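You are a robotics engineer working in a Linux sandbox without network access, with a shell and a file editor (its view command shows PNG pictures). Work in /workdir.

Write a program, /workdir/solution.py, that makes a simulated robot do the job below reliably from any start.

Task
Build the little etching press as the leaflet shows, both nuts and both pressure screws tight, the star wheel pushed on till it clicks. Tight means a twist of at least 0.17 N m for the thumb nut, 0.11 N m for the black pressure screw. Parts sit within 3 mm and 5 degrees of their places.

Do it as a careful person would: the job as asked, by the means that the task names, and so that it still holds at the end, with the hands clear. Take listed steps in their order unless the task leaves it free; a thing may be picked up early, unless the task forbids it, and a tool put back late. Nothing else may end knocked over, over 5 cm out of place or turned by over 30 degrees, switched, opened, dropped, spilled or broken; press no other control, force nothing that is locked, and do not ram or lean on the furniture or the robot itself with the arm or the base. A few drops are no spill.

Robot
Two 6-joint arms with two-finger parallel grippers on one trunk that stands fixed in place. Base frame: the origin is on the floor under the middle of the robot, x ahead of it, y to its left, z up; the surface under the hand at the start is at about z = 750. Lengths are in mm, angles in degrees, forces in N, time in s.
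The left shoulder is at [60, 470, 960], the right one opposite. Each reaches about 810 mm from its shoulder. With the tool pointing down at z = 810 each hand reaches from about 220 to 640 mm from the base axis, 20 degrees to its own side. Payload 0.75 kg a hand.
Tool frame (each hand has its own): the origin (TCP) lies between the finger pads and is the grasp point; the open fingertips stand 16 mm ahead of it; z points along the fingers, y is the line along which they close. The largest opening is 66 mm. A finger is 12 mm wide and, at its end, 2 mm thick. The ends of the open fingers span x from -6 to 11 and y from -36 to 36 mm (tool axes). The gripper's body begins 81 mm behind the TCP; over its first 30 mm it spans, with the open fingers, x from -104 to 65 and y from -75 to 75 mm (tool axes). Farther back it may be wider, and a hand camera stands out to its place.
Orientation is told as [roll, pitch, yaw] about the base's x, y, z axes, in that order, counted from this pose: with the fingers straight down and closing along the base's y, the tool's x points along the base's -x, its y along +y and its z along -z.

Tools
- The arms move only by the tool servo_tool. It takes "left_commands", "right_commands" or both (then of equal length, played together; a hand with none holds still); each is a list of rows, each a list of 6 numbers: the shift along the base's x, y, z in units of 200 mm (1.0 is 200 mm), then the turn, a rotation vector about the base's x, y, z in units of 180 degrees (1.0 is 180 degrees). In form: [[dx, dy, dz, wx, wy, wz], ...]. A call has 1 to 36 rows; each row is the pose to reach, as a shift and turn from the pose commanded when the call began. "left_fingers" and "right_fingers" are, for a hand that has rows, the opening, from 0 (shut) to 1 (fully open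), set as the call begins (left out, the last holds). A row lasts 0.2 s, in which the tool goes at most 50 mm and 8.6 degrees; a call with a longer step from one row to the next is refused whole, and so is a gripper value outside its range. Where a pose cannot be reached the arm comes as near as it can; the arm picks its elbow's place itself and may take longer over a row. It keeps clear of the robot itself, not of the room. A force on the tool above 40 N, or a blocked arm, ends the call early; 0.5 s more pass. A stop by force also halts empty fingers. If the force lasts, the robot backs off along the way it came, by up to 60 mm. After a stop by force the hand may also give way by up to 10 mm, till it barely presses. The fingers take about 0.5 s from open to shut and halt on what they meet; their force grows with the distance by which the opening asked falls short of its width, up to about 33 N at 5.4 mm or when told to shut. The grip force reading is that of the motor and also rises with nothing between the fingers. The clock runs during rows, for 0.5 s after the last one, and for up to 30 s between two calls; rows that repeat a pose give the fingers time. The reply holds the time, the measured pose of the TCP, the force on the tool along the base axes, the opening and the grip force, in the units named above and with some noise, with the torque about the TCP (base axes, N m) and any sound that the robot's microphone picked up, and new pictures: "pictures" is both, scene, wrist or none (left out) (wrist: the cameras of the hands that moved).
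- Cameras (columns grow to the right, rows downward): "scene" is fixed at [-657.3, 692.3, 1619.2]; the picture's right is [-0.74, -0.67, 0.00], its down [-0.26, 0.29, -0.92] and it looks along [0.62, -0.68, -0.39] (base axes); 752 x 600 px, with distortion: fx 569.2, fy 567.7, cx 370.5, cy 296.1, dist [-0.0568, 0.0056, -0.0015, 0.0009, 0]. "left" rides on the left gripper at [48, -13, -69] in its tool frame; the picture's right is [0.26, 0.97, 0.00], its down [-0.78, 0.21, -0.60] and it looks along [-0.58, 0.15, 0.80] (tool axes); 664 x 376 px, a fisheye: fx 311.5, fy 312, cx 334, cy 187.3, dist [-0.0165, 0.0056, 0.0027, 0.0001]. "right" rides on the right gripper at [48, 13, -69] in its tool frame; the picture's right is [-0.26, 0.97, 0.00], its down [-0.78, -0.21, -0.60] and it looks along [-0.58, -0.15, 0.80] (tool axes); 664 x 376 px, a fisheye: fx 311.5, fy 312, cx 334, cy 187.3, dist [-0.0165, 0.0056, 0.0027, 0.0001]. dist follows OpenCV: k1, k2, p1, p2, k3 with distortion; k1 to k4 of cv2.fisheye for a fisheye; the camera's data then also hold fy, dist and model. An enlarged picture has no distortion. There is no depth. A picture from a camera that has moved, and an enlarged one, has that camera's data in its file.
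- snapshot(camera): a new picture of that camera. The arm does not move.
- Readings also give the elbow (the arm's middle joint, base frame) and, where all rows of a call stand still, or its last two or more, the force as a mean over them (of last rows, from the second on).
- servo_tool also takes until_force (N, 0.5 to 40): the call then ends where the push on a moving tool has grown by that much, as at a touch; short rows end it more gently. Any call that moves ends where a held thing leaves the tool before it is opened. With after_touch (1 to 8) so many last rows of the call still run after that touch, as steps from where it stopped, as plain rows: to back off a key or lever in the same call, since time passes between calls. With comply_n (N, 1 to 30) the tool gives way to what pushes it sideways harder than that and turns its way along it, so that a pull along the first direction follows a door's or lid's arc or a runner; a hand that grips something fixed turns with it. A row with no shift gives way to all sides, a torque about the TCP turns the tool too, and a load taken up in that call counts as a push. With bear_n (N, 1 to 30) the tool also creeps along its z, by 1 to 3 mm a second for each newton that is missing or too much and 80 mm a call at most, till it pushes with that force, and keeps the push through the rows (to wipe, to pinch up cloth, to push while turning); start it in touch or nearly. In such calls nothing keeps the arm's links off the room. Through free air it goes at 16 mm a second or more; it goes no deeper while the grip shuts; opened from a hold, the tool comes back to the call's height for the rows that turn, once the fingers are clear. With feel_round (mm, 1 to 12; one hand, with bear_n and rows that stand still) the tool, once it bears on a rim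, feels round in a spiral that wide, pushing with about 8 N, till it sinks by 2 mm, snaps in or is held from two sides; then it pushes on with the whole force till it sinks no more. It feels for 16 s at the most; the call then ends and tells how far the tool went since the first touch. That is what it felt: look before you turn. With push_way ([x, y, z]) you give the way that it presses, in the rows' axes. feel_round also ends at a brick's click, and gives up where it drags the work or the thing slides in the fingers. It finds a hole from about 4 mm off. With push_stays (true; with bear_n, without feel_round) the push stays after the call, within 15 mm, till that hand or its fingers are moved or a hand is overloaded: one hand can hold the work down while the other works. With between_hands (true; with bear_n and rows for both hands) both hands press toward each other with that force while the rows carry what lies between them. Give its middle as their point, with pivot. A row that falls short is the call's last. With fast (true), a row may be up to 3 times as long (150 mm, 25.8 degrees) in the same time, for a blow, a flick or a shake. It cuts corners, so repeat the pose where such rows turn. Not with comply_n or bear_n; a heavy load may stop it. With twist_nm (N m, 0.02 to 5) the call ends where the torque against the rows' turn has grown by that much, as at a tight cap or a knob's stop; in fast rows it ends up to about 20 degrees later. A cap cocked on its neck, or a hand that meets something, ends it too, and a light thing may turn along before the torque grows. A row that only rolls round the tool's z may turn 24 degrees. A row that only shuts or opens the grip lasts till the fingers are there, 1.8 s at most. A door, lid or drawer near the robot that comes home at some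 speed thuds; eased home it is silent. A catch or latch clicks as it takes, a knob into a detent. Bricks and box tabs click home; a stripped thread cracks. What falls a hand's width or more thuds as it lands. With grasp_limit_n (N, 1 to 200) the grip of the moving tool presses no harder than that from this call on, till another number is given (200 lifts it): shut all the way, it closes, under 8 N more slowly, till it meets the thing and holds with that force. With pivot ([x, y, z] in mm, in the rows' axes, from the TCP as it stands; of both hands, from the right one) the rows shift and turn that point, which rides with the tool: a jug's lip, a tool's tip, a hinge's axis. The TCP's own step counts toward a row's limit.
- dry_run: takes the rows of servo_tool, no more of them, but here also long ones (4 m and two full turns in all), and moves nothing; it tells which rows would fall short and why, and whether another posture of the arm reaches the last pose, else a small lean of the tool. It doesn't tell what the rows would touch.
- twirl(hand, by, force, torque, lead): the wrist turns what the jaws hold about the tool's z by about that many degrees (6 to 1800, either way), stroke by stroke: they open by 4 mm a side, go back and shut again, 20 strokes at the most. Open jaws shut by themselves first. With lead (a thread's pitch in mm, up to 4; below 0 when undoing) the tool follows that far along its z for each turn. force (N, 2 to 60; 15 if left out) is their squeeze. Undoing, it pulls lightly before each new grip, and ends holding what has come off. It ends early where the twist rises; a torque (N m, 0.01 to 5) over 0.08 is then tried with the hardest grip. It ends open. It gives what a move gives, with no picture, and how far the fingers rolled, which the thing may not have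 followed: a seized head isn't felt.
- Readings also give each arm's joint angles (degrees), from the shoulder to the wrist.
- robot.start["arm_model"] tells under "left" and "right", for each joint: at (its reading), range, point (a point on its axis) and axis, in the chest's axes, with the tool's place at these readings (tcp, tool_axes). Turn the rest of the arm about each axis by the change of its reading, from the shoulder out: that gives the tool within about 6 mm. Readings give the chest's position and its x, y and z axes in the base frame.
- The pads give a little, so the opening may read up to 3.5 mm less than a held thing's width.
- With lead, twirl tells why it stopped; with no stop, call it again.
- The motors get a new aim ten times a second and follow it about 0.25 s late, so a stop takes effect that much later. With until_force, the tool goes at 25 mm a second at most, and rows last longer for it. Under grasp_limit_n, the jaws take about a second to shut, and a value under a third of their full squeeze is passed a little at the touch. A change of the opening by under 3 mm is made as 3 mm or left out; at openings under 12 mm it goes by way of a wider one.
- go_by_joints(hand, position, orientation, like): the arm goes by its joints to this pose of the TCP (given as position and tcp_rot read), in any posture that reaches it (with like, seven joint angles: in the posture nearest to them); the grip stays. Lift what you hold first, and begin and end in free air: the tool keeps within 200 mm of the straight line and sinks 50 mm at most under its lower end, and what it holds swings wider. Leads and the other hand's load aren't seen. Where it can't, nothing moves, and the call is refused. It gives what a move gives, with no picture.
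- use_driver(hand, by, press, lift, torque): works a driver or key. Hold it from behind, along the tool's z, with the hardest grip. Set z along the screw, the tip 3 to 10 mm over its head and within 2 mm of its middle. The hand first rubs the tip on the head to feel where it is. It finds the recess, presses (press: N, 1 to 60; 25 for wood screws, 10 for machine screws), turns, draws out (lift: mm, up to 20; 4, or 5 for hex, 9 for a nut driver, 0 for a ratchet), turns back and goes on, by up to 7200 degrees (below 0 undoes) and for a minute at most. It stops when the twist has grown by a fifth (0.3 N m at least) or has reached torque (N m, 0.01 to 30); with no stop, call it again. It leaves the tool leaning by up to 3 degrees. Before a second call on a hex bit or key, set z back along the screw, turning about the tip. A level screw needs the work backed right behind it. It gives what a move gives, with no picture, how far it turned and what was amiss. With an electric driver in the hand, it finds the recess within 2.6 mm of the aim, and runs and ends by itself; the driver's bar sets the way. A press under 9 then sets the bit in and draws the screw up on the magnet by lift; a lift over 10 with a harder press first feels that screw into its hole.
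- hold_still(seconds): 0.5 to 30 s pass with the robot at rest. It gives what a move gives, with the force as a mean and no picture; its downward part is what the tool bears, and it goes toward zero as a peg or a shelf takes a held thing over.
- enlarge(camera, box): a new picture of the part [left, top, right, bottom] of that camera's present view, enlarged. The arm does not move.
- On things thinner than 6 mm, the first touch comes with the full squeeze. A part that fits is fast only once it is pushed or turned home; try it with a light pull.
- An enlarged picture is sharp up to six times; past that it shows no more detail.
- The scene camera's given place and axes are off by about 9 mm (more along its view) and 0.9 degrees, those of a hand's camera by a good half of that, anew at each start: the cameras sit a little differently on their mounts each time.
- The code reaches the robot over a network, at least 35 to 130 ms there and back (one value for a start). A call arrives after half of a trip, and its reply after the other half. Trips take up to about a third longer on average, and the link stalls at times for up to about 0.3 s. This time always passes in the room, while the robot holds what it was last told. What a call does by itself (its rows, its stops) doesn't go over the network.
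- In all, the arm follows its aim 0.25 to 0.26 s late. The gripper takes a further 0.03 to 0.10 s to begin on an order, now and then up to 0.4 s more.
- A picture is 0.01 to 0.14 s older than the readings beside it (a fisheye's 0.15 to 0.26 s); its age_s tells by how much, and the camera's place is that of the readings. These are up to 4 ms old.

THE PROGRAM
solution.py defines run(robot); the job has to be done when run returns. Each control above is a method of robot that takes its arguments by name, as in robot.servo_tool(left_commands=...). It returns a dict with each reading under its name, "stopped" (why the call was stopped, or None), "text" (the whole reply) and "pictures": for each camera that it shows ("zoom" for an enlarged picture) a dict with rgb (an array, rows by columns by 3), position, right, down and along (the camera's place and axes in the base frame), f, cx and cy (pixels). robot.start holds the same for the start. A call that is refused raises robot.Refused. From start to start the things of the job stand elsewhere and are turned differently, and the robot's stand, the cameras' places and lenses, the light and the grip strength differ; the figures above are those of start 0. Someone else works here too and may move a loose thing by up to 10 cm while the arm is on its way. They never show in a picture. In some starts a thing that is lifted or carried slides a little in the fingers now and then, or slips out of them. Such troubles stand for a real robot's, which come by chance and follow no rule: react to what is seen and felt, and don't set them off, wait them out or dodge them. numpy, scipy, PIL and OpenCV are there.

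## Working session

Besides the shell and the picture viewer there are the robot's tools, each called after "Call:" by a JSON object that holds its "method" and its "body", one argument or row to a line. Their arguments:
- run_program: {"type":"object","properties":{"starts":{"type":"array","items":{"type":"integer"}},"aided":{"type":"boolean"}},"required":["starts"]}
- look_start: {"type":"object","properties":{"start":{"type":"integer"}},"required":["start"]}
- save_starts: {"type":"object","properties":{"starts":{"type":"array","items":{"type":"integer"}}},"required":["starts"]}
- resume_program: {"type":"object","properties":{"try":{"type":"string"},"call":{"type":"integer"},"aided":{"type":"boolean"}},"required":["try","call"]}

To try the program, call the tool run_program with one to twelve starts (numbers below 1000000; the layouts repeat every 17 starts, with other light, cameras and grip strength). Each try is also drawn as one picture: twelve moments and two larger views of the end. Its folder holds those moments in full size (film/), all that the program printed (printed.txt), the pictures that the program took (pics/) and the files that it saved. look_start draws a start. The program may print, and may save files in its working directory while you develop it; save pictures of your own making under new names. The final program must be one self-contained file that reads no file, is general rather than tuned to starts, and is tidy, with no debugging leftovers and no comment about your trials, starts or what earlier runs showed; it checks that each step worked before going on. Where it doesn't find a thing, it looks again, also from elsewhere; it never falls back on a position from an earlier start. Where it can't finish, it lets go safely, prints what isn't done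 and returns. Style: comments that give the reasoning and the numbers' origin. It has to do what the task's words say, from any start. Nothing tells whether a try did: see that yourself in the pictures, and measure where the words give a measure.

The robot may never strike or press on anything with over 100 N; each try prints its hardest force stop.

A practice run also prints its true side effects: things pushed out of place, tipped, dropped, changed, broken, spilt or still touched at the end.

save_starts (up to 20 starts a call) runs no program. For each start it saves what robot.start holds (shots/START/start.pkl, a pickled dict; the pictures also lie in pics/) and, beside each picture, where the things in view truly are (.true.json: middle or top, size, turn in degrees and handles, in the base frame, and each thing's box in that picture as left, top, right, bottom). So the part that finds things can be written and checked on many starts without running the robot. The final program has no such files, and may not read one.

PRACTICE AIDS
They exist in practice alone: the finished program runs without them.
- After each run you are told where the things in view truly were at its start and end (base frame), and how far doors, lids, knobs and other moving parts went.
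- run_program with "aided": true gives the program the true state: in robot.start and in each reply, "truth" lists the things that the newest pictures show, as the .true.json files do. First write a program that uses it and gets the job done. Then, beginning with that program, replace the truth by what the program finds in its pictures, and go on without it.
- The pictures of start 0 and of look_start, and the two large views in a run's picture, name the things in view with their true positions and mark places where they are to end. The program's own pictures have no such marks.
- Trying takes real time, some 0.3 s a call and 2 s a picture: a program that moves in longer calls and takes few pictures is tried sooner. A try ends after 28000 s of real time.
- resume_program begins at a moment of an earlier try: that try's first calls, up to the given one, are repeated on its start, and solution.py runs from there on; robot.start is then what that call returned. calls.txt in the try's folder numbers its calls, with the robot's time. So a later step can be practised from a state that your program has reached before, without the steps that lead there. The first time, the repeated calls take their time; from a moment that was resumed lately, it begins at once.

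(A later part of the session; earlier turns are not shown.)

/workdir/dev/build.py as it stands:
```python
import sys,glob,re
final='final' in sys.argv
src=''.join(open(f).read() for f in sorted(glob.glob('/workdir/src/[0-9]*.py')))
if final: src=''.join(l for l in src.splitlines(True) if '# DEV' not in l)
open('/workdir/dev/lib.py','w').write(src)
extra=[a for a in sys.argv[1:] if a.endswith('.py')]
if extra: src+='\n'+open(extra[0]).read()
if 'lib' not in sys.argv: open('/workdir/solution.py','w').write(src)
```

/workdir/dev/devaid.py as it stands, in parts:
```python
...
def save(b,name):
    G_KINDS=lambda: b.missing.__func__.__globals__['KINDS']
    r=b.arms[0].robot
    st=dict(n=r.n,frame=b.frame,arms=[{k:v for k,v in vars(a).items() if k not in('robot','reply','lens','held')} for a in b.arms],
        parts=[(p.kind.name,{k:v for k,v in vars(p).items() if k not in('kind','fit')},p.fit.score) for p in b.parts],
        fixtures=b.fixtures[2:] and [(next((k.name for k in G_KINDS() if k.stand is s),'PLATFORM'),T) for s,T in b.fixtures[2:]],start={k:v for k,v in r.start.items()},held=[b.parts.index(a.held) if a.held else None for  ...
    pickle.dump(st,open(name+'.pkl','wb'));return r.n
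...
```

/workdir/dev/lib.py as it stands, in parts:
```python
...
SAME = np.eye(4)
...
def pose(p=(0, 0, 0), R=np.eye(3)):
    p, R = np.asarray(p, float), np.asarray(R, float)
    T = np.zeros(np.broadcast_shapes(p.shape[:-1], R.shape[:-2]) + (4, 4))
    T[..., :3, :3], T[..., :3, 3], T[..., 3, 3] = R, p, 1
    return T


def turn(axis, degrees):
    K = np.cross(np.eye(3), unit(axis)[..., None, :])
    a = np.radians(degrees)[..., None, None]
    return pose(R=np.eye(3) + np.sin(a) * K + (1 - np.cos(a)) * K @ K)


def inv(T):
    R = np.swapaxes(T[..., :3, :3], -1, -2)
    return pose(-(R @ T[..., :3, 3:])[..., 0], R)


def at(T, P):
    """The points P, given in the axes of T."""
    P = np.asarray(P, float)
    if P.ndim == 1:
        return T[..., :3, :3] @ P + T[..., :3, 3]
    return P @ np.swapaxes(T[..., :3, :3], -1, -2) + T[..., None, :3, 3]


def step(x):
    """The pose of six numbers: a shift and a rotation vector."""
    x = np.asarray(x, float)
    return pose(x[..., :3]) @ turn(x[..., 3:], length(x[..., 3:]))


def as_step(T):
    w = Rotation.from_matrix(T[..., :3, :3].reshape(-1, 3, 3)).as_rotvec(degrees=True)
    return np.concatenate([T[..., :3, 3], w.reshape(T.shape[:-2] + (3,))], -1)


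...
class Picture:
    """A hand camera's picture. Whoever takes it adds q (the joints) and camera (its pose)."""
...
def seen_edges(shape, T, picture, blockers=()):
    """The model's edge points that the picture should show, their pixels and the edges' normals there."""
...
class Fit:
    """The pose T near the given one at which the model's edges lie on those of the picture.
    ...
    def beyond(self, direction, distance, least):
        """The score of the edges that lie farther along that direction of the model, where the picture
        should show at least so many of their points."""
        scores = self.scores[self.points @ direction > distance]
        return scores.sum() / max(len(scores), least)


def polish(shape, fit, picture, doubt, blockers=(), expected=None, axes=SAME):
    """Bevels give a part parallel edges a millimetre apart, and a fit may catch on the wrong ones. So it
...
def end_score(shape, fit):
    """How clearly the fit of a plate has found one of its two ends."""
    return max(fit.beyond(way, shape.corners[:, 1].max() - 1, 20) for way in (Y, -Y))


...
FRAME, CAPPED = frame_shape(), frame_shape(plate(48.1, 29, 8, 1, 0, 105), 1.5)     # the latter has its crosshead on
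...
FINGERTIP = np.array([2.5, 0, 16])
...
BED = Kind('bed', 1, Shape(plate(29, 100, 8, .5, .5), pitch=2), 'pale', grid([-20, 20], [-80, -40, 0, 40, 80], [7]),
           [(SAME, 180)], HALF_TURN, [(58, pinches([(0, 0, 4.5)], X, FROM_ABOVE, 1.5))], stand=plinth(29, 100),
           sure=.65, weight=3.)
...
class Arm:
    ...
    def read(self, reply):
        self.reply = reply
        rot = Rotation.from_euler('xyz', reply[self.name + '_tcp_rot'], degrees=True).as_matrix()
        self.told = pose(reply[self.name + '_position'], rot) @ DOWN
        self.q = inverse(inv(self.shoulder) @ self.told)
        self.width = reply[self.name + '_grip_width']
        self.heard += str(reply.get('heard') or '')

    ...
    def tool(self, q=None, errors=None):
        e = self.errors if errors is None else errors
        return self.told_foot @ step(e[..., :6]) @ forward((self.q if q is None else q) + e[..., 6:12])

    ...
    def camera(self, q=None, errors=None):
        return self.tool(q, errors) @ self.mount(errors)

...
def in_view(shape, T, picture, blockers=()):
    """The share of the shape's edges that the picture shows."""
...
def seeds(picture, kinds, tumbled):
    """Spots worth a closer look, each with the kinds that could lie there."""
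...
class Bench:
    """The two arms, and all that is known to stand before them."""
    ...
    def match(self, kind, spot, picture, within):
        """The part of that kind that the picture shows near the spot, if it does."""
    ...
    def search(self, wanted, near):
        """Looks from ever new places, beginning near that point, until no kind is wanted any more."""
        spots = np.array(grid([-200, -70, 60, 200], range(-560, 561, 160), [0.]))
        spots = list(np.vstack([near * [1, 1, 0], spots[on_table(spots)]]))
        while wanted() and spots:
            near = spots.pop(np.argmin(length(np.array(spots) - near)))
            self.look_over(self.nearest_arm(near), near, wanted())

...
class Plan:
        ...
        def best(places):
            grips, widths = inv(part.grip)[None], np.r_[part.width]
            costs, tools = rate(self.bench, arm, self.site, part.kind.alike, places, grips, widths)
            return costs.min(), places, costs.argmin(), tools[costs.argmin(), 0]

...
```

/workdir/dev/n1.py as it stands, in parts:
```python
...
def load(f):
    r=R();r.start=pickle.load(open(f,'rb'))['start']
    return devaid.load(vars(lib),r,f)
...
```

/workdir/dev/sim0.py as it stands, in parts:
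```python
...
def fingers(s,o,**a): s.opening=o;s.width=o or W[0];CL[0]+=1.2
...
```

View /tmp/m.png

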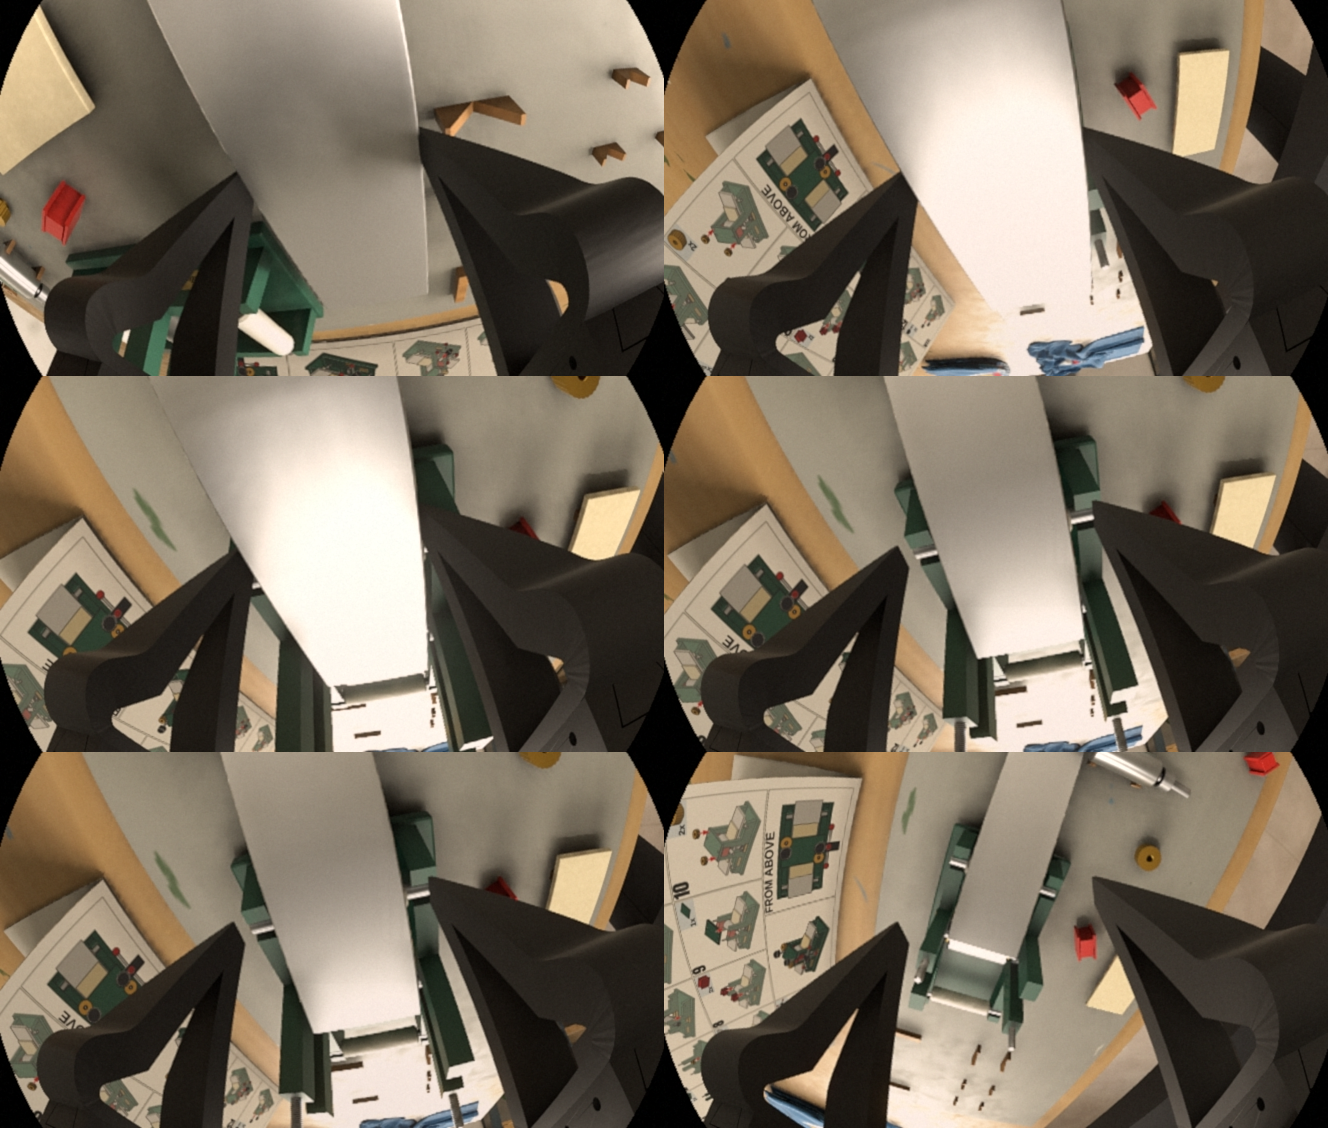

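```bash
cd /workdir; cat src/20_pictures.py; grep -n "def snapshot" -B2 -A40 src/40_arm.py
```

```text
# ---------------------------------------------------------------------------------------------
# Pictures, and fitting a model's edges to them.
# ---------------------------------------------------------------------------------------------
class Picture:
    """A hand camera's picture. Whoever takes it adds q (the joints) and camera (its pose)."""

    def __init__(self, data):
        self.rgb = np.asarray(data['rgb'])
        self.size = np.array(self.rgb.shape[1::-1])
        self.f = np.array([data['f'], data.get('fy', data['f'])])
        self.centre = np.array([data['cx'], data['cy']]) - .5       # pixel middles lie at halves
        self.bend = np.r_[data['dist'][3::-1], 1] if data.get('model') == 'fisheye' else None
        U, _, Vt = np.linalg.svd(np.c_[data['right'], data['down'], data['along']])
        self.told = pose(data['position'], U @ Vt)
        self.q = self.camera = self.fingers = None
        self.cast, self.kept = np.ones(3), {}

    def project(self, P):
        """Pixels of points given in the camera's axes."""
        if self.bend is None:
            return self.centre + self.f * P[..., :2] / np.maximum(P[..., 2:], 1e-3)
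        r = np.maximum(length(P[..., :2]), 1e-9)
        a = np.minimum(np.arctan2(r, P[..., 2]), 1.5)
        return self.centre + self.f * P[..., :2] * (a * np.polyval(self.bend, a * a) / r)[..., None]

    def rays(self, uv):
        m = (np.asarray(uv, float) - self.centre) / self.f
        if self.bend is None:
            return unit(np.concatenate([m, np.ones_like(m[..., :1])], -1))
        a = d = np.maximum(length(m), 1e-9)[..., None]
        for _ in range(6):
            a = d / np.polyval(self.bend, a * a)
        return np.concatenate([m / d * np.sin(a), np.cos(a)], -1)

    def pixels(self, P):
        return self.project(at(inv(self.camera), P))

    def on_plane(self, uv, z):
        """Where the pixels' rays meet the level z."""
        eye, rays = self.camera[:3, 3], self.rays(uv) @ self.camera[:3, :3].T
        return eye + rays * ((z - eye[2]) / np.minimum(rays[..., 2], -.05))[..., None]

    def shows(self, uv, margin=4):
        """Which pixels lie in the picture and are not behind the hand's own fingers."""
        inside = (uv > margin).all(-1) & (uv < self.size - 1 - margin).all(-1)
        if self.fingers is None:
            return inside
        return inside & ~self.sample(self.fingers, uv)

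    def sample(self, layer, uv):
        u, v = np.moveaxis(np.clip(uv + .5, 0, self.size - 1).astype(int), -1, 0)
        return layer[v, u]

    def blurred(self, scale):
        if scale not in self.kept:
            self.kept[scale] = cv2.GaussianBlur(self.rgb.astype(np.float32), (0, 0), .6 * scale)
        return self.kept[scale]

    def colour(self, name):
        """A mask of the pixels of that colour, with the camera's cast taken out. The table has hue 33
        at saturation 0.4, the bushes 30 at 0.45, brass 41 to 45 at 0.65."""
        if name not in self.kept:
            hue, saturation, value = cv2.split(cv2.cvtColor(self.blurred(1) / np.float32(255 * self.cast),
                                                            cv2.COLOR_RGB2HSV))
            bright = np.percentile(value[::4, ::4], 80)
            lit = value > .12 * bright
            mask = {'green': lambda: (abs(hue - 150) < 40) & (saturation > .2) & lit,
                    'red': lambda: (abs(hue - 182) > 164) & (saturation > .45) & lit,
                    'brass': lambda: (abs(hue - 49) < 13) & (saturation > .5) & lit,
                    'wood': lambda: (abs(hue - 28) < 9) & (saturation > .33) & lit,
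                    'black': lambda: (value < .45 * bright) & ((saturation < .3) | ~lit),
                    'pale': lambda: saturation < .3}[name]()
            self.kept[name] = mask if self.fingers is None else mask & ~self.fingers
        return self.kept[name]

    def edge_maps(self, scale):
        """For eight directions, how clear an edge of that direction lies within a pixel; the picture
        is shrunk by scale. Edges across the direction count against it, so that clutter scores low."""
        if ('edges', scale) not in self.kept:
            small = cv2.resize(self.rgb, None, fx=1 / scale, fy=1 / scale, interpolation=cv2.INTER_AREA)
            small = cv2.GaussianBlur(small.astype(np.float32), (0, 0), .6)
            gx, gy = (cv2.Sobel(small, -1, *order, scale=1 / 8) for order in ((1, 0), (0, 1)))
            xx, yy, xy = (gx * gx).sum(2), (gy * gy).sum(2), (gx * gy).sum(2)
            contrast = (xx + yy) / (small.mean(2) + 25) ** 2
            strength = contrast / (contrast + .05 ** 2)
            twice = np.arctan2(2 * xy, xx - yy)
            if self.fingers is not None:
                strength *= cv2.resize(self.fingers.astype(np.uint8), small.shape[1::-1]) == 0
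            maps = np.array([cv2.dilate(strength * np.maximum(np.cos(twice - k * np.pi / 4), 0) ** 3,
                                        np.ones((3, 3))) for k in range(8)])
            self.kept['edges', scale] = (maps - .3 * np.roll(maps, 4, 0)).astype(np.float16)
        return self.kept['edges', scale]

    def edges_across(self, uv, normal, reach):
        """Where the picture has edges along each normal within reach pixels, and how clear (0 to 1)."""
        scale = max(1, int(reach / 8))
        n = int(np.ceil(reach / scale)) + 3
        d, along = np.arange(-n, n + 1) * scale, normal[:, ::-1] * [1, -1]
        profile = 0
        for t in (-3, -1.5, 0, 1.5, 3):
            m = (uv[:, None] + t * scale ** .5 * along[:, None] + d[:, None] * normal[:, None]).astype(np.float32)
            profile += cv2.remap(self.blurred(scale), m[..., 0], m[..., 1], cv2.INTER_LINEAR,
                                 borderMode=cv2.BORDER_REPLICATE) / 5
        slope = length(gaussian_filter1d(profile, .8, axis=1, order=1))
        a, b, c = slope[:, 2:-4], slope[:, 3:-3], slope[:, 4:-2]
        peak = (b > a) & (b >= c)
        where = d[3:-3] + scale * np.where(peak, .5 * (a - c) / np.minimum(a - 2 * b + c, -1e-9), 0)
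        contrast = (b / (profile[:, 3:-3].mean(2) + 25)) ** 2
        return where, np.where(peak, contrast / (contrast + .03 ** 2), 0)


NUDGES = step(np.eye(6) * .01)


def seen_edges(shape, T, picture, blockers=()):
    """The model's edge points that the picture should show, their pixels and the edges' normals there."""
    Tc = inv(picture.camera) @ T
    P, D = shape.edges(inv(Tc)[:3, 3])
    uv = picture.project(at(Tc, P))
    along = picture.project(at(Tc, P + D)) - uv
    seen = picture.shows(uv) & (length(along) > .25 * picture.f[0] / length(at(Tc, P)))
    for other, place in blockers:
        if seen.any():
            seen[seen] = ~other.hides(at(inv(place) @ T, P[seen]), at(inv(place), picture.camera[:3, 3]))
    return P[seen], uv[seen], unit(along[seen])[:, ::-1] * [1, -1]


class Fit:
    """The pose T near the given one at which the model's edges lie on those of the picture.

    doubt holds the standard deviations of the expected pose (shift of its middle, turn), along `axes`.
    The search begins `span` mm to both sides of each edge and narrows to 3 pixels. score is the mean
    clearness of the edges found within about a pixel: over 0.5 for the right thing, about 0.3 for
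    anything else. evidence also counts their length, to choose between models; weakest is the score
    of the side that shows least."""

    def __init__(self, shape, T, picture, doubt, span, blockers=(), expected=None, axes=SAME):
        self.T, self.score, self.count, self.evidence, self.weakest = T, 0, 0, 0, 0
        self.points, self.scores = np.zeros((0, 3)), np.zeros(0)
        expected = T if expected is None else expected
        R = (inv(axes) @ expected)[:3, :3]
        A = np.block([[R, R @ np.cross(np.eye(3), np.radians(shape.middle)).T], [0 * R, R]]) / np.c_[doubt]
        self.weight = prior = A.T @ A
        per_mm = picture.f[0] / length(at(T, shape.middle) - picture.camera[:3, 3])
        near = np.hypot(1.2, shape.rough * per_mm)
        widest = np.clip(span * per_mm / near, 3.3, 40)
        for reach in near * np.geomspace(widest, 2.5, int(np.log(widest / 2.5) / .4) + 2):
            P, uv, normal = seen_edges(shape, self.T, picture, blockers)
            if not len(P):
                return
            J = ((picture.project(at(inv(picture.camera) @ self.T @ NUDGES, P)) - uv) * normal).sum(2).T / .01
            where, clear = picture.edges_across(uv, normal, reach)
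            # Least squares, in which each point is drawn to the clearest edge near it, ever more narrowly.
            off, x, i = as_step(inv(expected) @ self.T), np.zeros(6), np.arange(len(J))
            for spread in reach * np.array([.7, .6, .5, .42, .35, .3, .3]):
                pull = clear * np.exp(-.5 * ((where - (J @ x)[:, None]) / spread) ** 2)
                best = pull.argmax(1)
                weighted = J.T * pull[i, best] / (2 * spread) ** 2
                self.weight = prior + weighted @ J
                x = np.linalg.solve(self.weight, weighted @ where[i, best] - prior @ off)
            self.T = self.T @ step(x)
        scores = (clear * np.exp(-.5 * ((where - (J @ x)[:, None]) / near) ** 2)).max(1)
        self.points, self.scores, self.score, self.count = P, scores, scores.mean(), len(J)
        self.evidence = (self.score - .3) * self.count * shape.pitch
        out = normal * np.sign(((uv - uv.mean(0)) * normal).sum(1))[:, None]
        sides = circle(0, 1, 12)[0][:, :2] @ out.T > .87
        self.weakest = min((scores[side].mean() for side in sides if side.mean() > .06), default=0)

    def beyond(self, direction, distance, least):
        """The score of the edges that lie farther along that direction of the model, where the picture
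        should show at least so many of their points."""
        scores = self.scores[self.points @ direction > distance]
        return scores.sum() / max(len(scores), least)


def polish(shape, fit, picture, doubt, blockers=(), expected=None, axes=SAME):
    """Bevels give a part parallel edges a millimetre apart, and a fit may catch on the wrong ones. So it
    is shaken, most along the line of sight, and begun anew until that no longer helps."""
    random, idle, middle = np.random.default_rng(0), 0, pose(shape.middle)
    while idle < (3 if fit.score > .8 else 12):
        shake = random.normal(size=7)
        sight = unit(at(fit.T, shape.middle) - picture.camera[:3, 3])
        jolt = middle @ step(shake[:6] * np.repeat([.7, 45 / shape.radius], 3)) @ inv(middle)   # 0.7 mm at the rim too
        T = pose(2 * shake[6] * sight) @ fit.T @ jolt
        other = Fit(shape, T, picture, doubt, 2 + idle % 2, blockers, expected, axes)
        idle = 0 if other.score > fit.score + .01 else idle + 1
        fit = max(fit, other, key=lambda fit: fit.score)
    return fit


def tipped(shape, fit, picture, blockers):
    """Seen end on, a nut that is tipped by 25 degrees still fits upright at about 0.6, where its true
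    pose scores 0.8. So it is tried tipped every way, about its middle and about the face that shows."""
    doubt, eye = [4, 4, 4, 8, 8, 8], at(inv(fit.T), picture.camera[:3, 3])
    pivots = shape.middle, shape.middle * (1 + np.sign(eye[2] - shape.middle[2]))
    starts = [fit.T @ pose(pivot) @ turn(at(turn(Z, heading), X), tilt) @ pose(-pivot)
              for pivot in pivots for heading in range(0, 360, 45) for tilt in (15, 30, 45)]
    fits = sorted((Fit(shape, T, picture, doubt, 2.3, blockers) for T in starts), key=lambda other: -other.score)
    best = max((polish(shape, other, picture, doubt, blockers, other.T) for other in fits[:2]),
               key=lambda other: other.score)
    return best if best.score > max(.7, fit.score + .06) else fit


def end_score(shape, fit):
    """How clearly the fit of a plate has found one of its two ends."""
    return max(fit.beyond(way, shape.corners[:, 1].max() - 1, 20) for way in (Y, -Y))


def lengthwise(shape, fit, picture, blockers):
    """The long edges of a plate fit wherever it is along them. This seeks the place where an end fits too."""
    fits = [Fit(shape, fit.T @ pose(y * Y), picture, [3, 10, 2, 1, 1, 1], 3, blockers) for y in range(-48, 49, 4)]
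    return max([fit] + [other for other in fits if end_score(shape, other) > .6], key=lambda other: other.evidence)


def slide(shape, poses, picture, within):
    """Slides the sketch of each pose over the picture by up to `within` mm. Gives the best scores and
    the poses, shifted on their level to where they score so, best first."""
    Tc = inv(picture.camera) @ poses
    middle = at(Tc, shape.middle)
    per_mm = picture.f[0] / np.median(length(middle))
    scale = max(1, int(round(shape.radius * per_mm / 24)))
    maps = picture.edge_maps(scale)
    P, D = map(np.array, zip(*[shape.sketch(eye) for eye in inv(Tc)[:, :3, 3]]))
    uv = picture.project(at(Tc, P))
    along = picture.project(at(Tc, P + D)) - uv
    direction = np.round(np.arctan2(-along[..., 0], along[..., 1]) * 8 / np.pi).astype(int) % 8
    n = int(within * per_mm / scale / 2) + 1
    shifts = 2 * (np.indices((2 * n + 1, 2 * n + 1)).reshape(2, -1).T - n)
    spots = np.round((uv + .5) / scale - .5).astype(np.int32)
    scores, best = [], []
    for k, (u, v) in zip(direction, np.swapaxes(spots, 1, 2)):
        score = maps[k, np.clip(v + shifts[:, 1:], 0, maps.shape[1] - 1),
                     np.clip(u + shifts[:, :1], 0, maps.shape[2] - 1)].mean(1, dtype=np.float32)
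        scores.append(score.max())
        best.append(shifts[score.argmax()])
    middles, order = at(poses, shape.middle), np.argsort(scores)[::-1]
    found = picture.on_plane(picture.project(middle) + scale * np.array(best), middles[:, 2])
    return np.array(scores)[order], (pose(found - middles) @ poses)[order]
177-        return picture
178-
179:    def snapshot(self):
180-        return self.picture(self.ask('snapshot', camera=self.name)['pictures'][self.name])
181-
182-    def zoom(self, middle, radius, mask_fingers=True):
183-        """An enlarged picture of the ball round that point."""
184-        P = at(inv(self.camera()), middle)
185-        half = np.clip(self.lens.f[0] * radius / length(P), 32, self.lens.size[1] / 2 - 1)
186-        uv = np.clip(self.lens.project(P), half, self.lens.size - half)
187-        reply = self.ask('enlarge', camera=self.name, box=[int(v) for v in (*(uv - half), *(uv + half))])
188-        return self.picture(reply['pictures']['zoom'], mask_fingers)
189-
190-    def look(self, shape, T):
191-        """The sharpest picture that holds all of the shape."""
192-        middle = at(T, shape.middle)
193-        if shape.radius + 8 > .5 * length(middle - self.camera()[:3, 3]):
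194-            return self.snapshot()
195-        return self.zoom(middle, shape.radius + 14)
196-
197-    # ----- moving
198-    def yielding(self, q, push):
199-        """Degrees by which the joints give way when the finger pads push with that force."""
200-        return give(q, [(5, TOOL + 10, push @ (self.told_foot @ step(self.errors[:6]))[:3, :3])])
201-
202-    def holding_up(self, q):
203-        """The joints' aims that hold them at q, against their own weight and the load."""
204-        return q - sag(q) + self.yielding(q, self.load * Z)
205-
206-    def anchor(self):
207-        """Rows count from the commanded pose, which no reply tells; this makes it known. Free air only."""
208-        T = self.shoulder @ forward(self.holding_up(self.q))
209-        rot = Rotation.from_matrix((T @ DOWN)[:3, :3]).as_euler('xyz', degrees=True)
210-        try:
211-            self.call('go_by_joints', hand=self.name, position=T[:3, 3].tolist(), orientation=rot.tolist())
212-        except Trouble:
213-            return
214-        self.aim, self.anchored = T, True
215-        self.bias, self.side = np.zeros(6), np.zeros(6)
216-
217-    def forget_aim(self):
218-        """At a stop the commanded pose becomes the measured one, and the arm then sags under it."""
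219-        self.aim, self.anchored = self.shoulder @ forward(self.holding_up(self.q)), False
```

```bash
cd /workdir/dev; python build.py lib >/dev/null; cat > b1.py <<'E'
from n1 import *
import json
from PIL import Image
d='/workdir/runs/058_start208/pics/'
def pic(n):
    j=json.load(open(d+n+'.json'));j['rgb']=np.array(Image.open(d+n+'.png').convert('RGB'));p=Picture(j)
    F=pose((505,-150,769));p.camera=inv(F)@p.told
    return p
ims=[]
for n in ('499_right','502_right','503_right','505_right','508_right','512_right'):
    p=pic(n);rng=np.random.default_rng(0);best=None
    bl=[(BED.shape,pose((0,-65,42.4)))]
    for k in range(60):
        T=p.camera@step(np.r_[rng.normal(size=3)*3,rng.normal(size=3)*2])@inv(p.camera)
        f=Fit(FRAME,T,p,[15]*3+[5]*3,4,[(s,T@t) for s,t in bl])
        if best is None or f.evidence>best.evidence: best=f
    p.camera=inv(best.T)@p.camera
    fs=[Fit(BED.shape,pose((0,y,42.4))@pose((0,-72-y,0))@turn(X,t)@pose((0,72+y,0)),p,[3,10,2,3,1,2],3,[(FRAME,SAME)]) for y in range(-120,-40,4) for t in (0,5,10,15)]
    f=max(fs,key=lambda f:f.evidence)
    print(n,round(best.score,2),best.count,'bed',round(f.score,2),f.count,round(end_score(BED.shape,f),2),as_step(f.T))
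    im=p.rgb.copy()
    for s,T,c in ((FRAME,SAME,(255,0,255)),(BED.shape,f.T,(255,0,0))):
        for u,v in seen_edges(s,T,p)[1].astype(int): im[v,u]=c
    ims.append(im)
Image.fromarray(np.vstack([np.hstack(ims[i:i+2]) for i in (0,2,4)])).save('/tmp/m.png')
E
PYTHONPATH=.:$PYTHONPATH python b1.py; ls -la ../solution.py lib.py; cmp ../solution.py ../runs/058_start208/solution.py
```

```text
499_right 0.63 506 bed 0.81 588 0.88 [  1.5 -63.2  43.5   0.8   0.2   0.9]
502_right 0.7 783 bed 0.84 544 0.83 [  1.  -92.5  35.9  18.5   0.5  -0.3]
503_right 0.7 783 bed 0.84 544 0.83 [  1.  -92.5  35.9  18.5   0.5  -0.3]
505_right 0.69 789 bed 0.84 542 0.86 [  1.  -92.5  36.   18.6   0.9  -0.2]
508_right 0.71 1037 bed 0.92 606 0.87 [   0.9 -106.8   33.3   18.1   -0.2   -0.3]
512_right 0.5 1014 bed 0.83 1045 0.8 [   0.5 -104.2   24.3   20.8   -0.2    0.4]
-rw-r--r-- 1 agent agent 130566 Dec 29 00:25 ../solution.py
-rw-r--r-- 1 agent agent 135433 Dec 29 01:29 lib.py
```

View /tmp/m.png

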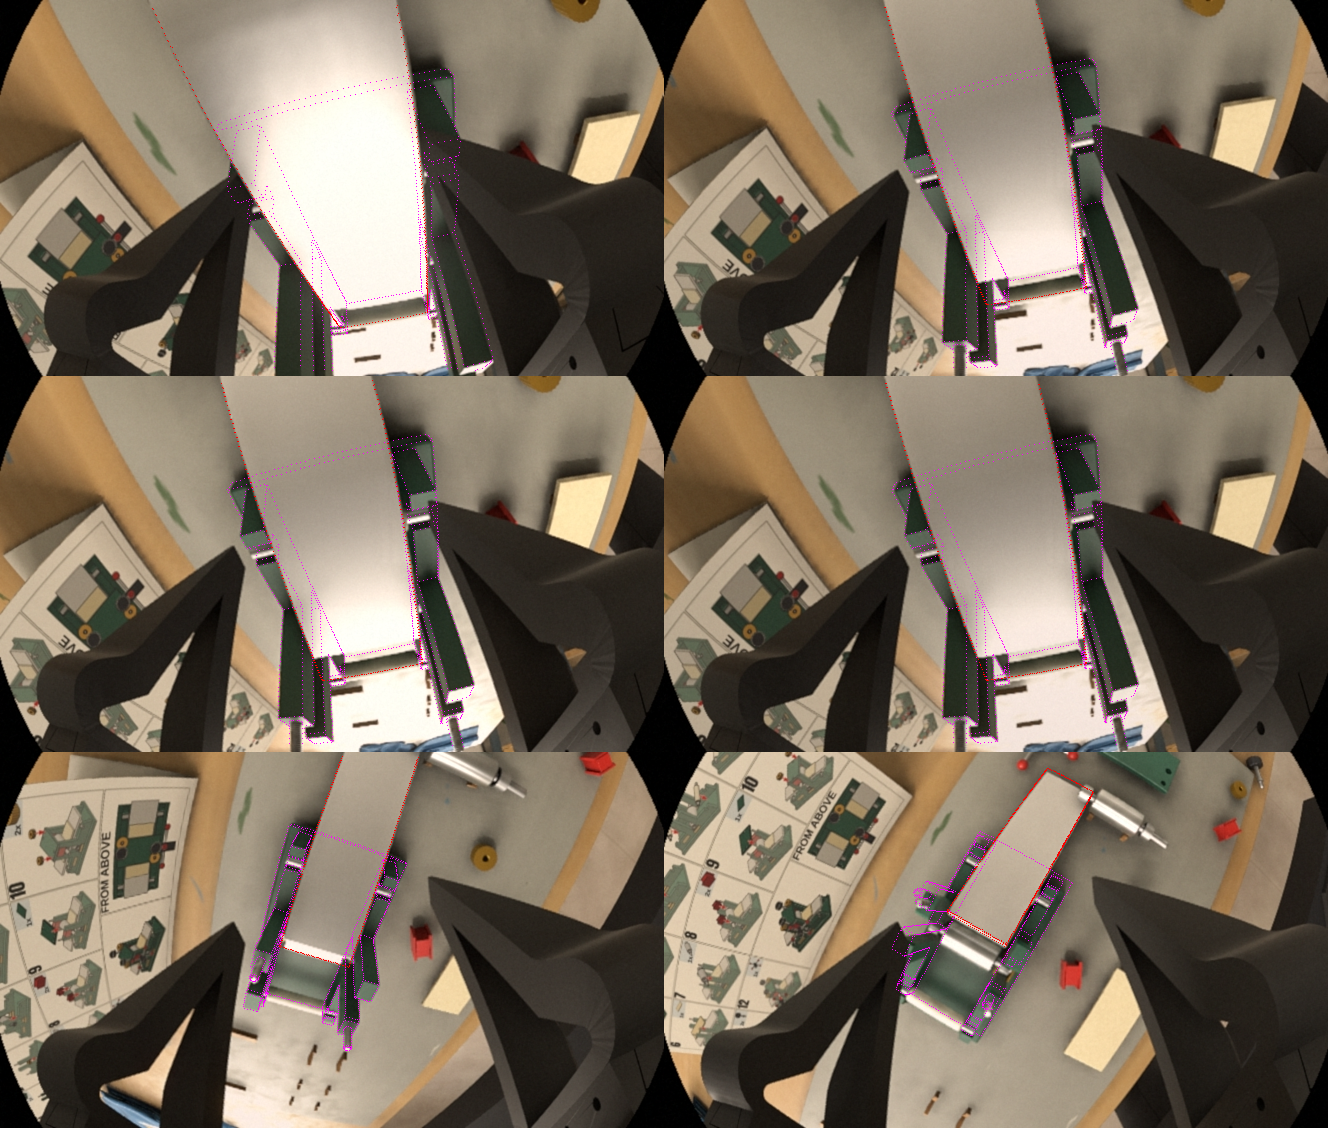

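```bash
cd /workdir; cat src/05_dev.py; grep -h "inspect bed\|locate bed" runs/055_start157/notes.txt | head -8 | cut -c1-260; cat > dev/g2.py <<'E'
import glob,re,numpy as np
n=0
for d in sorted(glob.glob('runs/0[45]*_start*')):
    try: L=open(d+'/notes.txt').read().split('\n')
    except: continue
    for l in L:
        m=re.search(r'(inspect|locate) (bed|felt).*(slid|moved) \[([^\]]*)\]',l)
        if m:
            n+=1
            v=np.array(m[4].split(),float)
            if np.linalg.norm(v[:3])>7 and (m[1]=='inspect' or abs(v[1])>13): print(d[5:],l[:230])
print(n)
E
python dev/g2.py | cut -c1-250 | tail -40
```

```text
import pickle, time, os  # DEV
def note(*a):  # DEV
    import numpy  # DEV
    with numpy.printoptions(precision=2, suppress=True, linewidth=200), open('notes.txt', 'a') as f:  # DEV
        print('%.0f|' % time.process_time(), *[round(float(x), 2) if isinstance(x, (float, numpy.floating)) else x for x in a], file=f)  # DEV
def truth(arm, kind, T):  # DEV
    import sys; sys.path.insert(0, '/workdir/dev'); import devaid  # DEV
    return devaid.truth(arm, kind, T)  # DEV
def keep(*a):  # DEV
    import sys; sys.path.insert(0, '/workdir/dev'); import devaid  # DEV
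    return devaid.keep(globals(), *a)  # DEV
92|   locate bed [0.92, 0.92, 0.92, 0.92, 0.92] 0.9 529 moved [ 0.04  1.47  0.21  0.74 -0.11  0.08] at [ 54.87 281.55   7.19] TRUE [ 55 280   8] yaw -90.0 tilt 0
92|   locate bed [0.88, 0.88, 0.88, 0.88, 0.88] 0.86 533 moved [-0.05  0.04  0.48  0.23 -0.11  0.02] at [ 54.82 281.58   7.66] TRUE [ 55 280   8] yaw -90.0 tilt 0
93|   inspect bed 3 0.83 489 slid [-1.42 -0.41 -0.18  0.32  0.2  -0.12] w 57.6 at [ 54.13 283.03  29.98] TRUE [ 54 280  31] yaw -90.0 tilt 1
93|   inspect bed 3 0.84 489 slid [ 0.    0.08  0.04  0.05 -0.02  0.14] w 57.6 at [-171.35  197.53   27.03] TRUE [-171  195   28] yaw -90.0 tilt 0
93|   inspect bed 3 0.81 485 slid [ 0.81  0.03 -0.33  0.24 -0.12  0.11] w 57.6 at [-170.7   199.92    0.62] TRUE [-171  198    1] yaw -90.0 tilt 1
93|   locate bed [0.92, 0.92, 0.92, 0.92, 0.92] 0.89 535 moved [-0.84 -0.25 -0.73 -0.39 -0.06 -0.19] at [-170.85  199.77   -1.73] TRUE [-171  198   -1] yaw -90.0 tilt 0
93|   locate bed [0.92, 0.92, 0.92, 0.92, 0.92] 0.89 521 moved [ 0.27 -0.65  0.03  1.06  0.04  0.05] at [-170.58  199.05   -1.69] TRUE [-171  198   -1] yaw -90.0 tilt 0
93|   locate bed [0.85, 0.85, 0.85, 0.85, 0.85] 0.77 486 moved [ 0.26  0.19  0.36 -0.1  -0.27  0.02] at [-170.34  199.24   -1.33] TRUE [-171  198   -1] yaw -90.0 tilt 0
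044_start55 99|   locate bed [0.8, 0.8, 0.92, 0.92] 0.79 568 moved [ -0.48 -14.1   -0.2   -0.44   1.24   0.25] at [-89.6  139.24  -0.17] TRUE [-88 139  -1] yaw 0.0 tilt 0
047_start70 152|   inspect bed 3 0.85 453 slid [-10.7   -0.38   2.75  -0.39   0.26  -0.12] w 57.4 at [-0.89 46.06 46.47] TRUE [-1 57 47] yaw 90.0 tilt 0
047_start70 153|   locate bed [0.21, 0.21, 0.2, 0.18, 0.9] 0.85 528 moved [  0.04 -16.42  -0.16  -0.03   0.    -0.05] at [-1.02 40.46 46.24] TRUE [-1 57 46] yaw 90.0 tilt 0
047_start70 154|   locate bed [0.16, 0.14, 0.15, 0.13, 0.88] 0.84 632 moved [-0.25 16.14 -0.25 -0.11  0.01  0.04] at [-1.27 56.61 46.15] TRUE [-1 57 46] yaw 90.0 tilt 0
047_start81 102|   locate bed [0.07, 0.07, 0.06, 0.13, 0.78] 0.44 502 moved [ 0.01 15.22 -0.45 -0.02  0.    0.07] at [ 0.25 61.29 45.95] TRUE [ 0 60 46] yaw -90.0 tilt 0
048_start88 126|   locate bed [0.12, 0.17, 0.14, 0.11, 0.8] 0.71 814 moved [  0.37 -13.41   0.2   -0.08   0.03   0.05] at [ 0.5  41.94 46.6 ] TRUE [ 0 31 46] yaw -90.0 tilt 0
048_start89 114|   inspect felt 94 0.85 186 slid [ 6.5   0.31  2.76 -0.15  0.08 -0.09] w 53.3 at [-171.94    2.12   32.03] TRUE [-172    1   32] yaw -89.0 tilt 0
050_start110 155|   locate felt [0.0, 0.0, 0.0, 0.0, 0.15] 0.02 124 moved [ -2.89 -15.24   0.01  -0.     0.    -0.18] at [ 3.96 12.93 52.91] TRUE [ 2 -1 53] yaw 91.0 tilt 0
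2820
```

```bash
cd /workdir/dev; cat > b2.py <<'E'
from n1 import *
import json
from PIL import Image
d='/workdir/runs/058_start208/pics/'
def pic(n):
    j=json.load(open(d+n+'.json'));j['rgb']=np.array(Image.open(d+n+'.png').convert('RGB'));p=Picture(j)
    F=pose((505,-150,769));p.camera=inv(F)@p.told
    return p
MOUNT=pose((48,13,-69),np.linalg.qr(np.c_[[-.26,.97,0],[-.78,-.21,-.6],[-.58,-.15,.8]])[0]);MOUNT[:3,:3]*=np.sign(np.diag(MOUNT[:3,:3].T@np.c_[[-.26,.97,0],[-.78,-.21,-.6],[-.58,-.15,.8]]))
ims=[]
for n in ('449_right','451_right','456_right','460_right','466_right','470_right','476_right','478_right','484_right','488_right','489_right','499_right'):
    p=pic(n);tool=p.camera@inv(MOUNT)
    back={'449':30,'451':20,'470':30,'476':60,'478':20}.get(n[:3],0)
    p.fingers=(p.rgb.max(2)<70)&(np.arange(376)[:,None]>120);p.fingers=cv2.dilate(p.fingers.astype(np.uint8),np.ones((5,5)))>0
    fs=[Fit(BED.shape,tool@pose(back*Z)@inv(g),p,[6,6,6,5,5,5],6) for g in BED.grips]
    f=max(fs,key=lambda f:f.evidence);f=polish(BED.shape,f,p,[6,6,6,5,5,5])
    T=f.T
    if at(inv(T),p.camera[:3,3]+100*p.camera[:3,1])[1]<at(inv(T),p.camera[:3,3])[1]: T=T@turn(Z,180)
    y0=at(inv(T),at(tool@pose(back*Z),FINGERTIP))[1]
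    out={}
    for y in range(-40,41,4):
        g=Fit(BED.shape,T@pose((0,y0+y,0)),p,[3,10,2,1,1,1],3)
        yy=round(float(-at(inv(g.T),at(tool@pose(back*Z),FINGERTIP))[1]))
        out[yy]=(round(float(g.beyond(Y,99,20)),2),round(float(g.beyond(-Y,99,20)),2),int(g.evidence))
    print(n,round(f.score,2),{k:v for k,v in sorted(out.items()) if max(v[:2])>.25},max(v[2] for v in out.values()))
E
PYTHONPATH=.:$PYTHONPATH python b2.py
```

```text
Traceback (most recent call last):
  File "/workdir/dev/b2.py", line 12, in <module>
    p=pic(n);tool=p.camera@inv(MOUNT)
  File "/workdir/dev/b2.py", line 6, in pic
    j=json.load(open(d+n+'.json'));j['rgb']=np.array(Image.open(d+n+'.png').convert('RGB'));p=Picture(j)
                ~~~~^^^^^^^^^^^^^
FileNotFoundError: [Errno 2] No such file or directory: '/workdir/runs/058_start208/pics/449_right.json'
```

```bash
cd /workdir/dev; ls ../runs/058_start208/pics/*.png | awk -F/ '{print $5}' | sort -n | awk -F_ '$1>=425 && $1<=500' | tr '\n' ' '; sed -i "s/('449_right','451_right','456_right','460_right','466_right','470_right','476_right','478_right','484_right','488_right','489_right','499_right')/[f.split('\/')[-1][:-4] for f in sorted(__import__('glob').glob(d+'4[4-9]?_right.png'))]/" b2.py; sed -i "s/back={[^}]*}/back={'447':60,'448':60,'449':60,'450':20,'451':20,'470':30,'476':60,'478':20}/" b2.py; PYTHONPATH=.:$PYTHONPATH python b2.py
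```

```text
426_left.png 430_left.png 436_right.png 438_right.png 439_right.png 442_zoom.png 449_left.png 451_left.png 456_left.png 460_left.png 466_left.png 470_left.png 476_right.png 478_right.png 484_right.png 488_right.png 489_right.png 499_right.png 476_right 0.89 {4: (0.63, 0.0, 632), 5: (0.63, 0.0, 634)} 634
478_right 0.88 {5: (0.28, 0.0, 539), 6: (0.29, 0.0, 546), 7: (0.29, 0.0, 547)} 547
484_right 0.81 {36: (0.77, 0.0, 369), 37: (0.78, 0.0, 373), 38: (0.8, 0.0, 376), 39: (0.8, 0.0, 384)} 385
488_right 0.78 {9: (0.32, 0.0, 445), 16: (0.33, 0.0, 451), 22: (0.33, 0.0, 447), 23: (0.33, 0.0, 454)} 454
489_right 0.78 {10: (0.33, 0.0, 429), 17: (0.33, 0.0, 443), 24: (0.34, 0.0, 448)} 448
499_right 0.83 {9: (0.82, 0.0, 364), 36: (0.9, 0.0, 367)} 367
```

```bash
cd /workdir/dev; cat > b3.py <<'E'
from n1 import *
import json,glob
from PIL import Image
from multiprocessing import Pool
d='/workdir/runs/058_start208/pics/'
def pic(n):
    j=json.load(open(d+n+'.json'));j['rgb']=np.array(Image.open(d+n+'.png').convert('RGB'));p=Picture(j)
    p.camera=inv(pose((505,-150,769)))@p.told
    p.fingers=(p.rgb.max(2)<60)&(np.arange(376)[:,None]>120);p.fingers=cv2.dilate(cv2.morphologyEx(p.fingers.astype(np.uint8),cv2.MORPH_OPEN,np.ones((9,9))),np.ones((7,7)))>0
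    rng=np.random.default_rng(0);best=None
    bl=[(BED.shape,pose((0,-111,31))@turn(X,19))]
    for k in range(40):
        T=p.camera@step(np.r_[rng.normal(size=3)*4,rng.normal(size=3)*2.5])@inv(p.camera)
        f=Fit(FRAME,T,p,[15]*3+[5]*3,6,[(s,T@t) for s,t in bl])
        if best is None or f.evidence>best.evidence: best=f
    p.camera=inv(best.T)@p.camera
    return p,best.score
def one(n):
    p,s=pic(n)
    if s<.55: return n,'no frame'
    b=Bench.__new__(Bench);b.frame=SAME;b.tumbled={BED};b.parts=[]
    S=[sp.round() for sp,_ in seeds(p,[BED],{BED})]
    m=b.match(BED,np.array([0,-120,30.]),p,42)
    T=pose((0,-111,31))@turn(X,19)
    return n,p.camera[:3,3].round(),round(in_view(BED.shape,T,p,[(FRAME,SAME)]),2),S,m and (round(m.fit.score,2),as_step(m.T))
N=[f.split('/')[-1][:-4] for f in sorted(glob.glob(d+'[56]??_right.png'))][4:]
with Pool(4) as P:
    for r in P.imap(one,N[::2]): print(*r)
E
PYTHONPATH=.:$PYTHONPATH timeout 550 python b3.py; nproc
```

```text
508_right [  23. -150.  277.] 0.63 [array([   1., -115.,   34.]), array([ -4., -86.,  16.])] None
517_right [ -35. -183.  222.] 0.89 [] (np.float64(0.83), array([   1.1, -111.6,   29.2,   19.5,    0.2,   -0.2]))
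521_right [-33. -92. 279.] 0.84 [array([  5., -95.,  28.]), array([   5., -103.,   24.])] (np.float64(0.66), array([   5.8, -107.4,   15.7,   27.4,   -1.8,    3. ]))
529_right [  -0. -312.  181.] 0.74 [] None
537_right [ -17. -209.  230.] 0.7 [array([  0., -35.,  36.])] None
545_right [   5. -117.  284.] 0.67 [array([   1., -115.,   33.]), array([  4., -94.,  17.]), array([ -3., -88.,  16.])] None
554_right [ 13. -53. 312.] 0.91 [array([   1., -117.,   31.]), array([   1., -118.,   31.]), array([   2., -104.,   23.])] (np.float64(0.9), array([   1. , -112.4,   29.9,   20.3,   -0.7,   -0.3]))
562_right [-16.  60. 231.] 0.87 [array([ -0., -93.,  27.])] (np.float64(0.93), array([   1. , -112.4,   29.1,   19.7,   -0.1,   -0.1]))
566_right [  -6. -142.  259.] 0.83 [array([   1., -110.,   38.]), array([   1., -115.,   33.])] (np.float64(0.93), array([   1.1, -114.1,   30. ,   17.8,    0.4,    0. ]))
575_right [-12. -48. 321.] 0.84 [array([   1., -108.,   36.]), array([   1., -119.,   29.]), array([   5., -112.,   11.])] (np.float64(0.82), array([   0.7, -104.8,   34.7,   16.9,    0.4,   -0.2]))
584_right [  58. -185.  270.] 0.83 [array([   0., -107.,   31.]), array([  -0., -115.,   27.])] (np.float64(0.86), array([   0.6, -112.5,   28.1,   19.7,    1.5,   -0. ]))
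589_right [  -8. -243.  166.] 0.53 [] None
593_right [ 61. -67. 260.] 0.83 [array([  -0., -114.,   28.]), array([  -1., -111.,   23.]), array([  -1., -120.,   24.])] (np.float64(0.83), array([  -0.4, -110.7,   26.1,   17.3,    6.3,    1.3]))
600_right [ 21.  28. 248.] 0.73 [array([   2., -101.,   31.])] None
604_right [-30. 107. 254.] 0.91 [array([  2., -99.,  19.])] (np.float64(0.92), array([   1.4, -112.3,   29.4,   19.4,   -0.2,    0. ]))
612_right [  33. -167.  294.] 0.73 [array([   0., -100.,   39.]), array([  0., -87.,  17.]), array([ 86., -31., -12.])] None
621_right no frame
626_right [-20. -34. 269.] 0.86 [array([   1., -111.,   35.]), array([   1., -111.,   35.]), array([   1., -114.,   34.])] (np.float64(0.73), array([   1.3, -111.5,   29.4,   17.1,   -4. ,   -1.3]))
630_right [  27. -160.  235.] 0.5 [] None
637_right [  19. -141.  316.] 0.83 [array([   2., -103.,   30.])] (np.float64(0.88), array([   1.3, -109.4,   33.5,   16.6,   -1.1,   -0.4]))
644_right [ 17. -95. 202.] 0.71 [array([-70., -74.,   7.])] None
656_right [  22. -135.  245.] 0.61 [array([   1., -115.,   33.]), array([  2., -95.,  20.])] None
660_right [ -15. -279.  194.] 0.67 [] None
668_right [-13. -64. 265.] 0.93 [array([   1., -110.,   33.]), array([   1., -113.,   33.]), array([   1., -114.,   33.])] (np.float64(0.9), array([   0.6, -112.5,   30. ,   20.1,    3.9,    0.5]))
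672_right [  39. -111.  307.] 0.93 [array([   1., -112.,   33.]), array([   1., -114.,   31.]), array([ -0., -93.,   6.])] (np.float64(0.93), array([   0.8, -112.7,   27.5,   19.9,    1.7,    0.1]))
2
```

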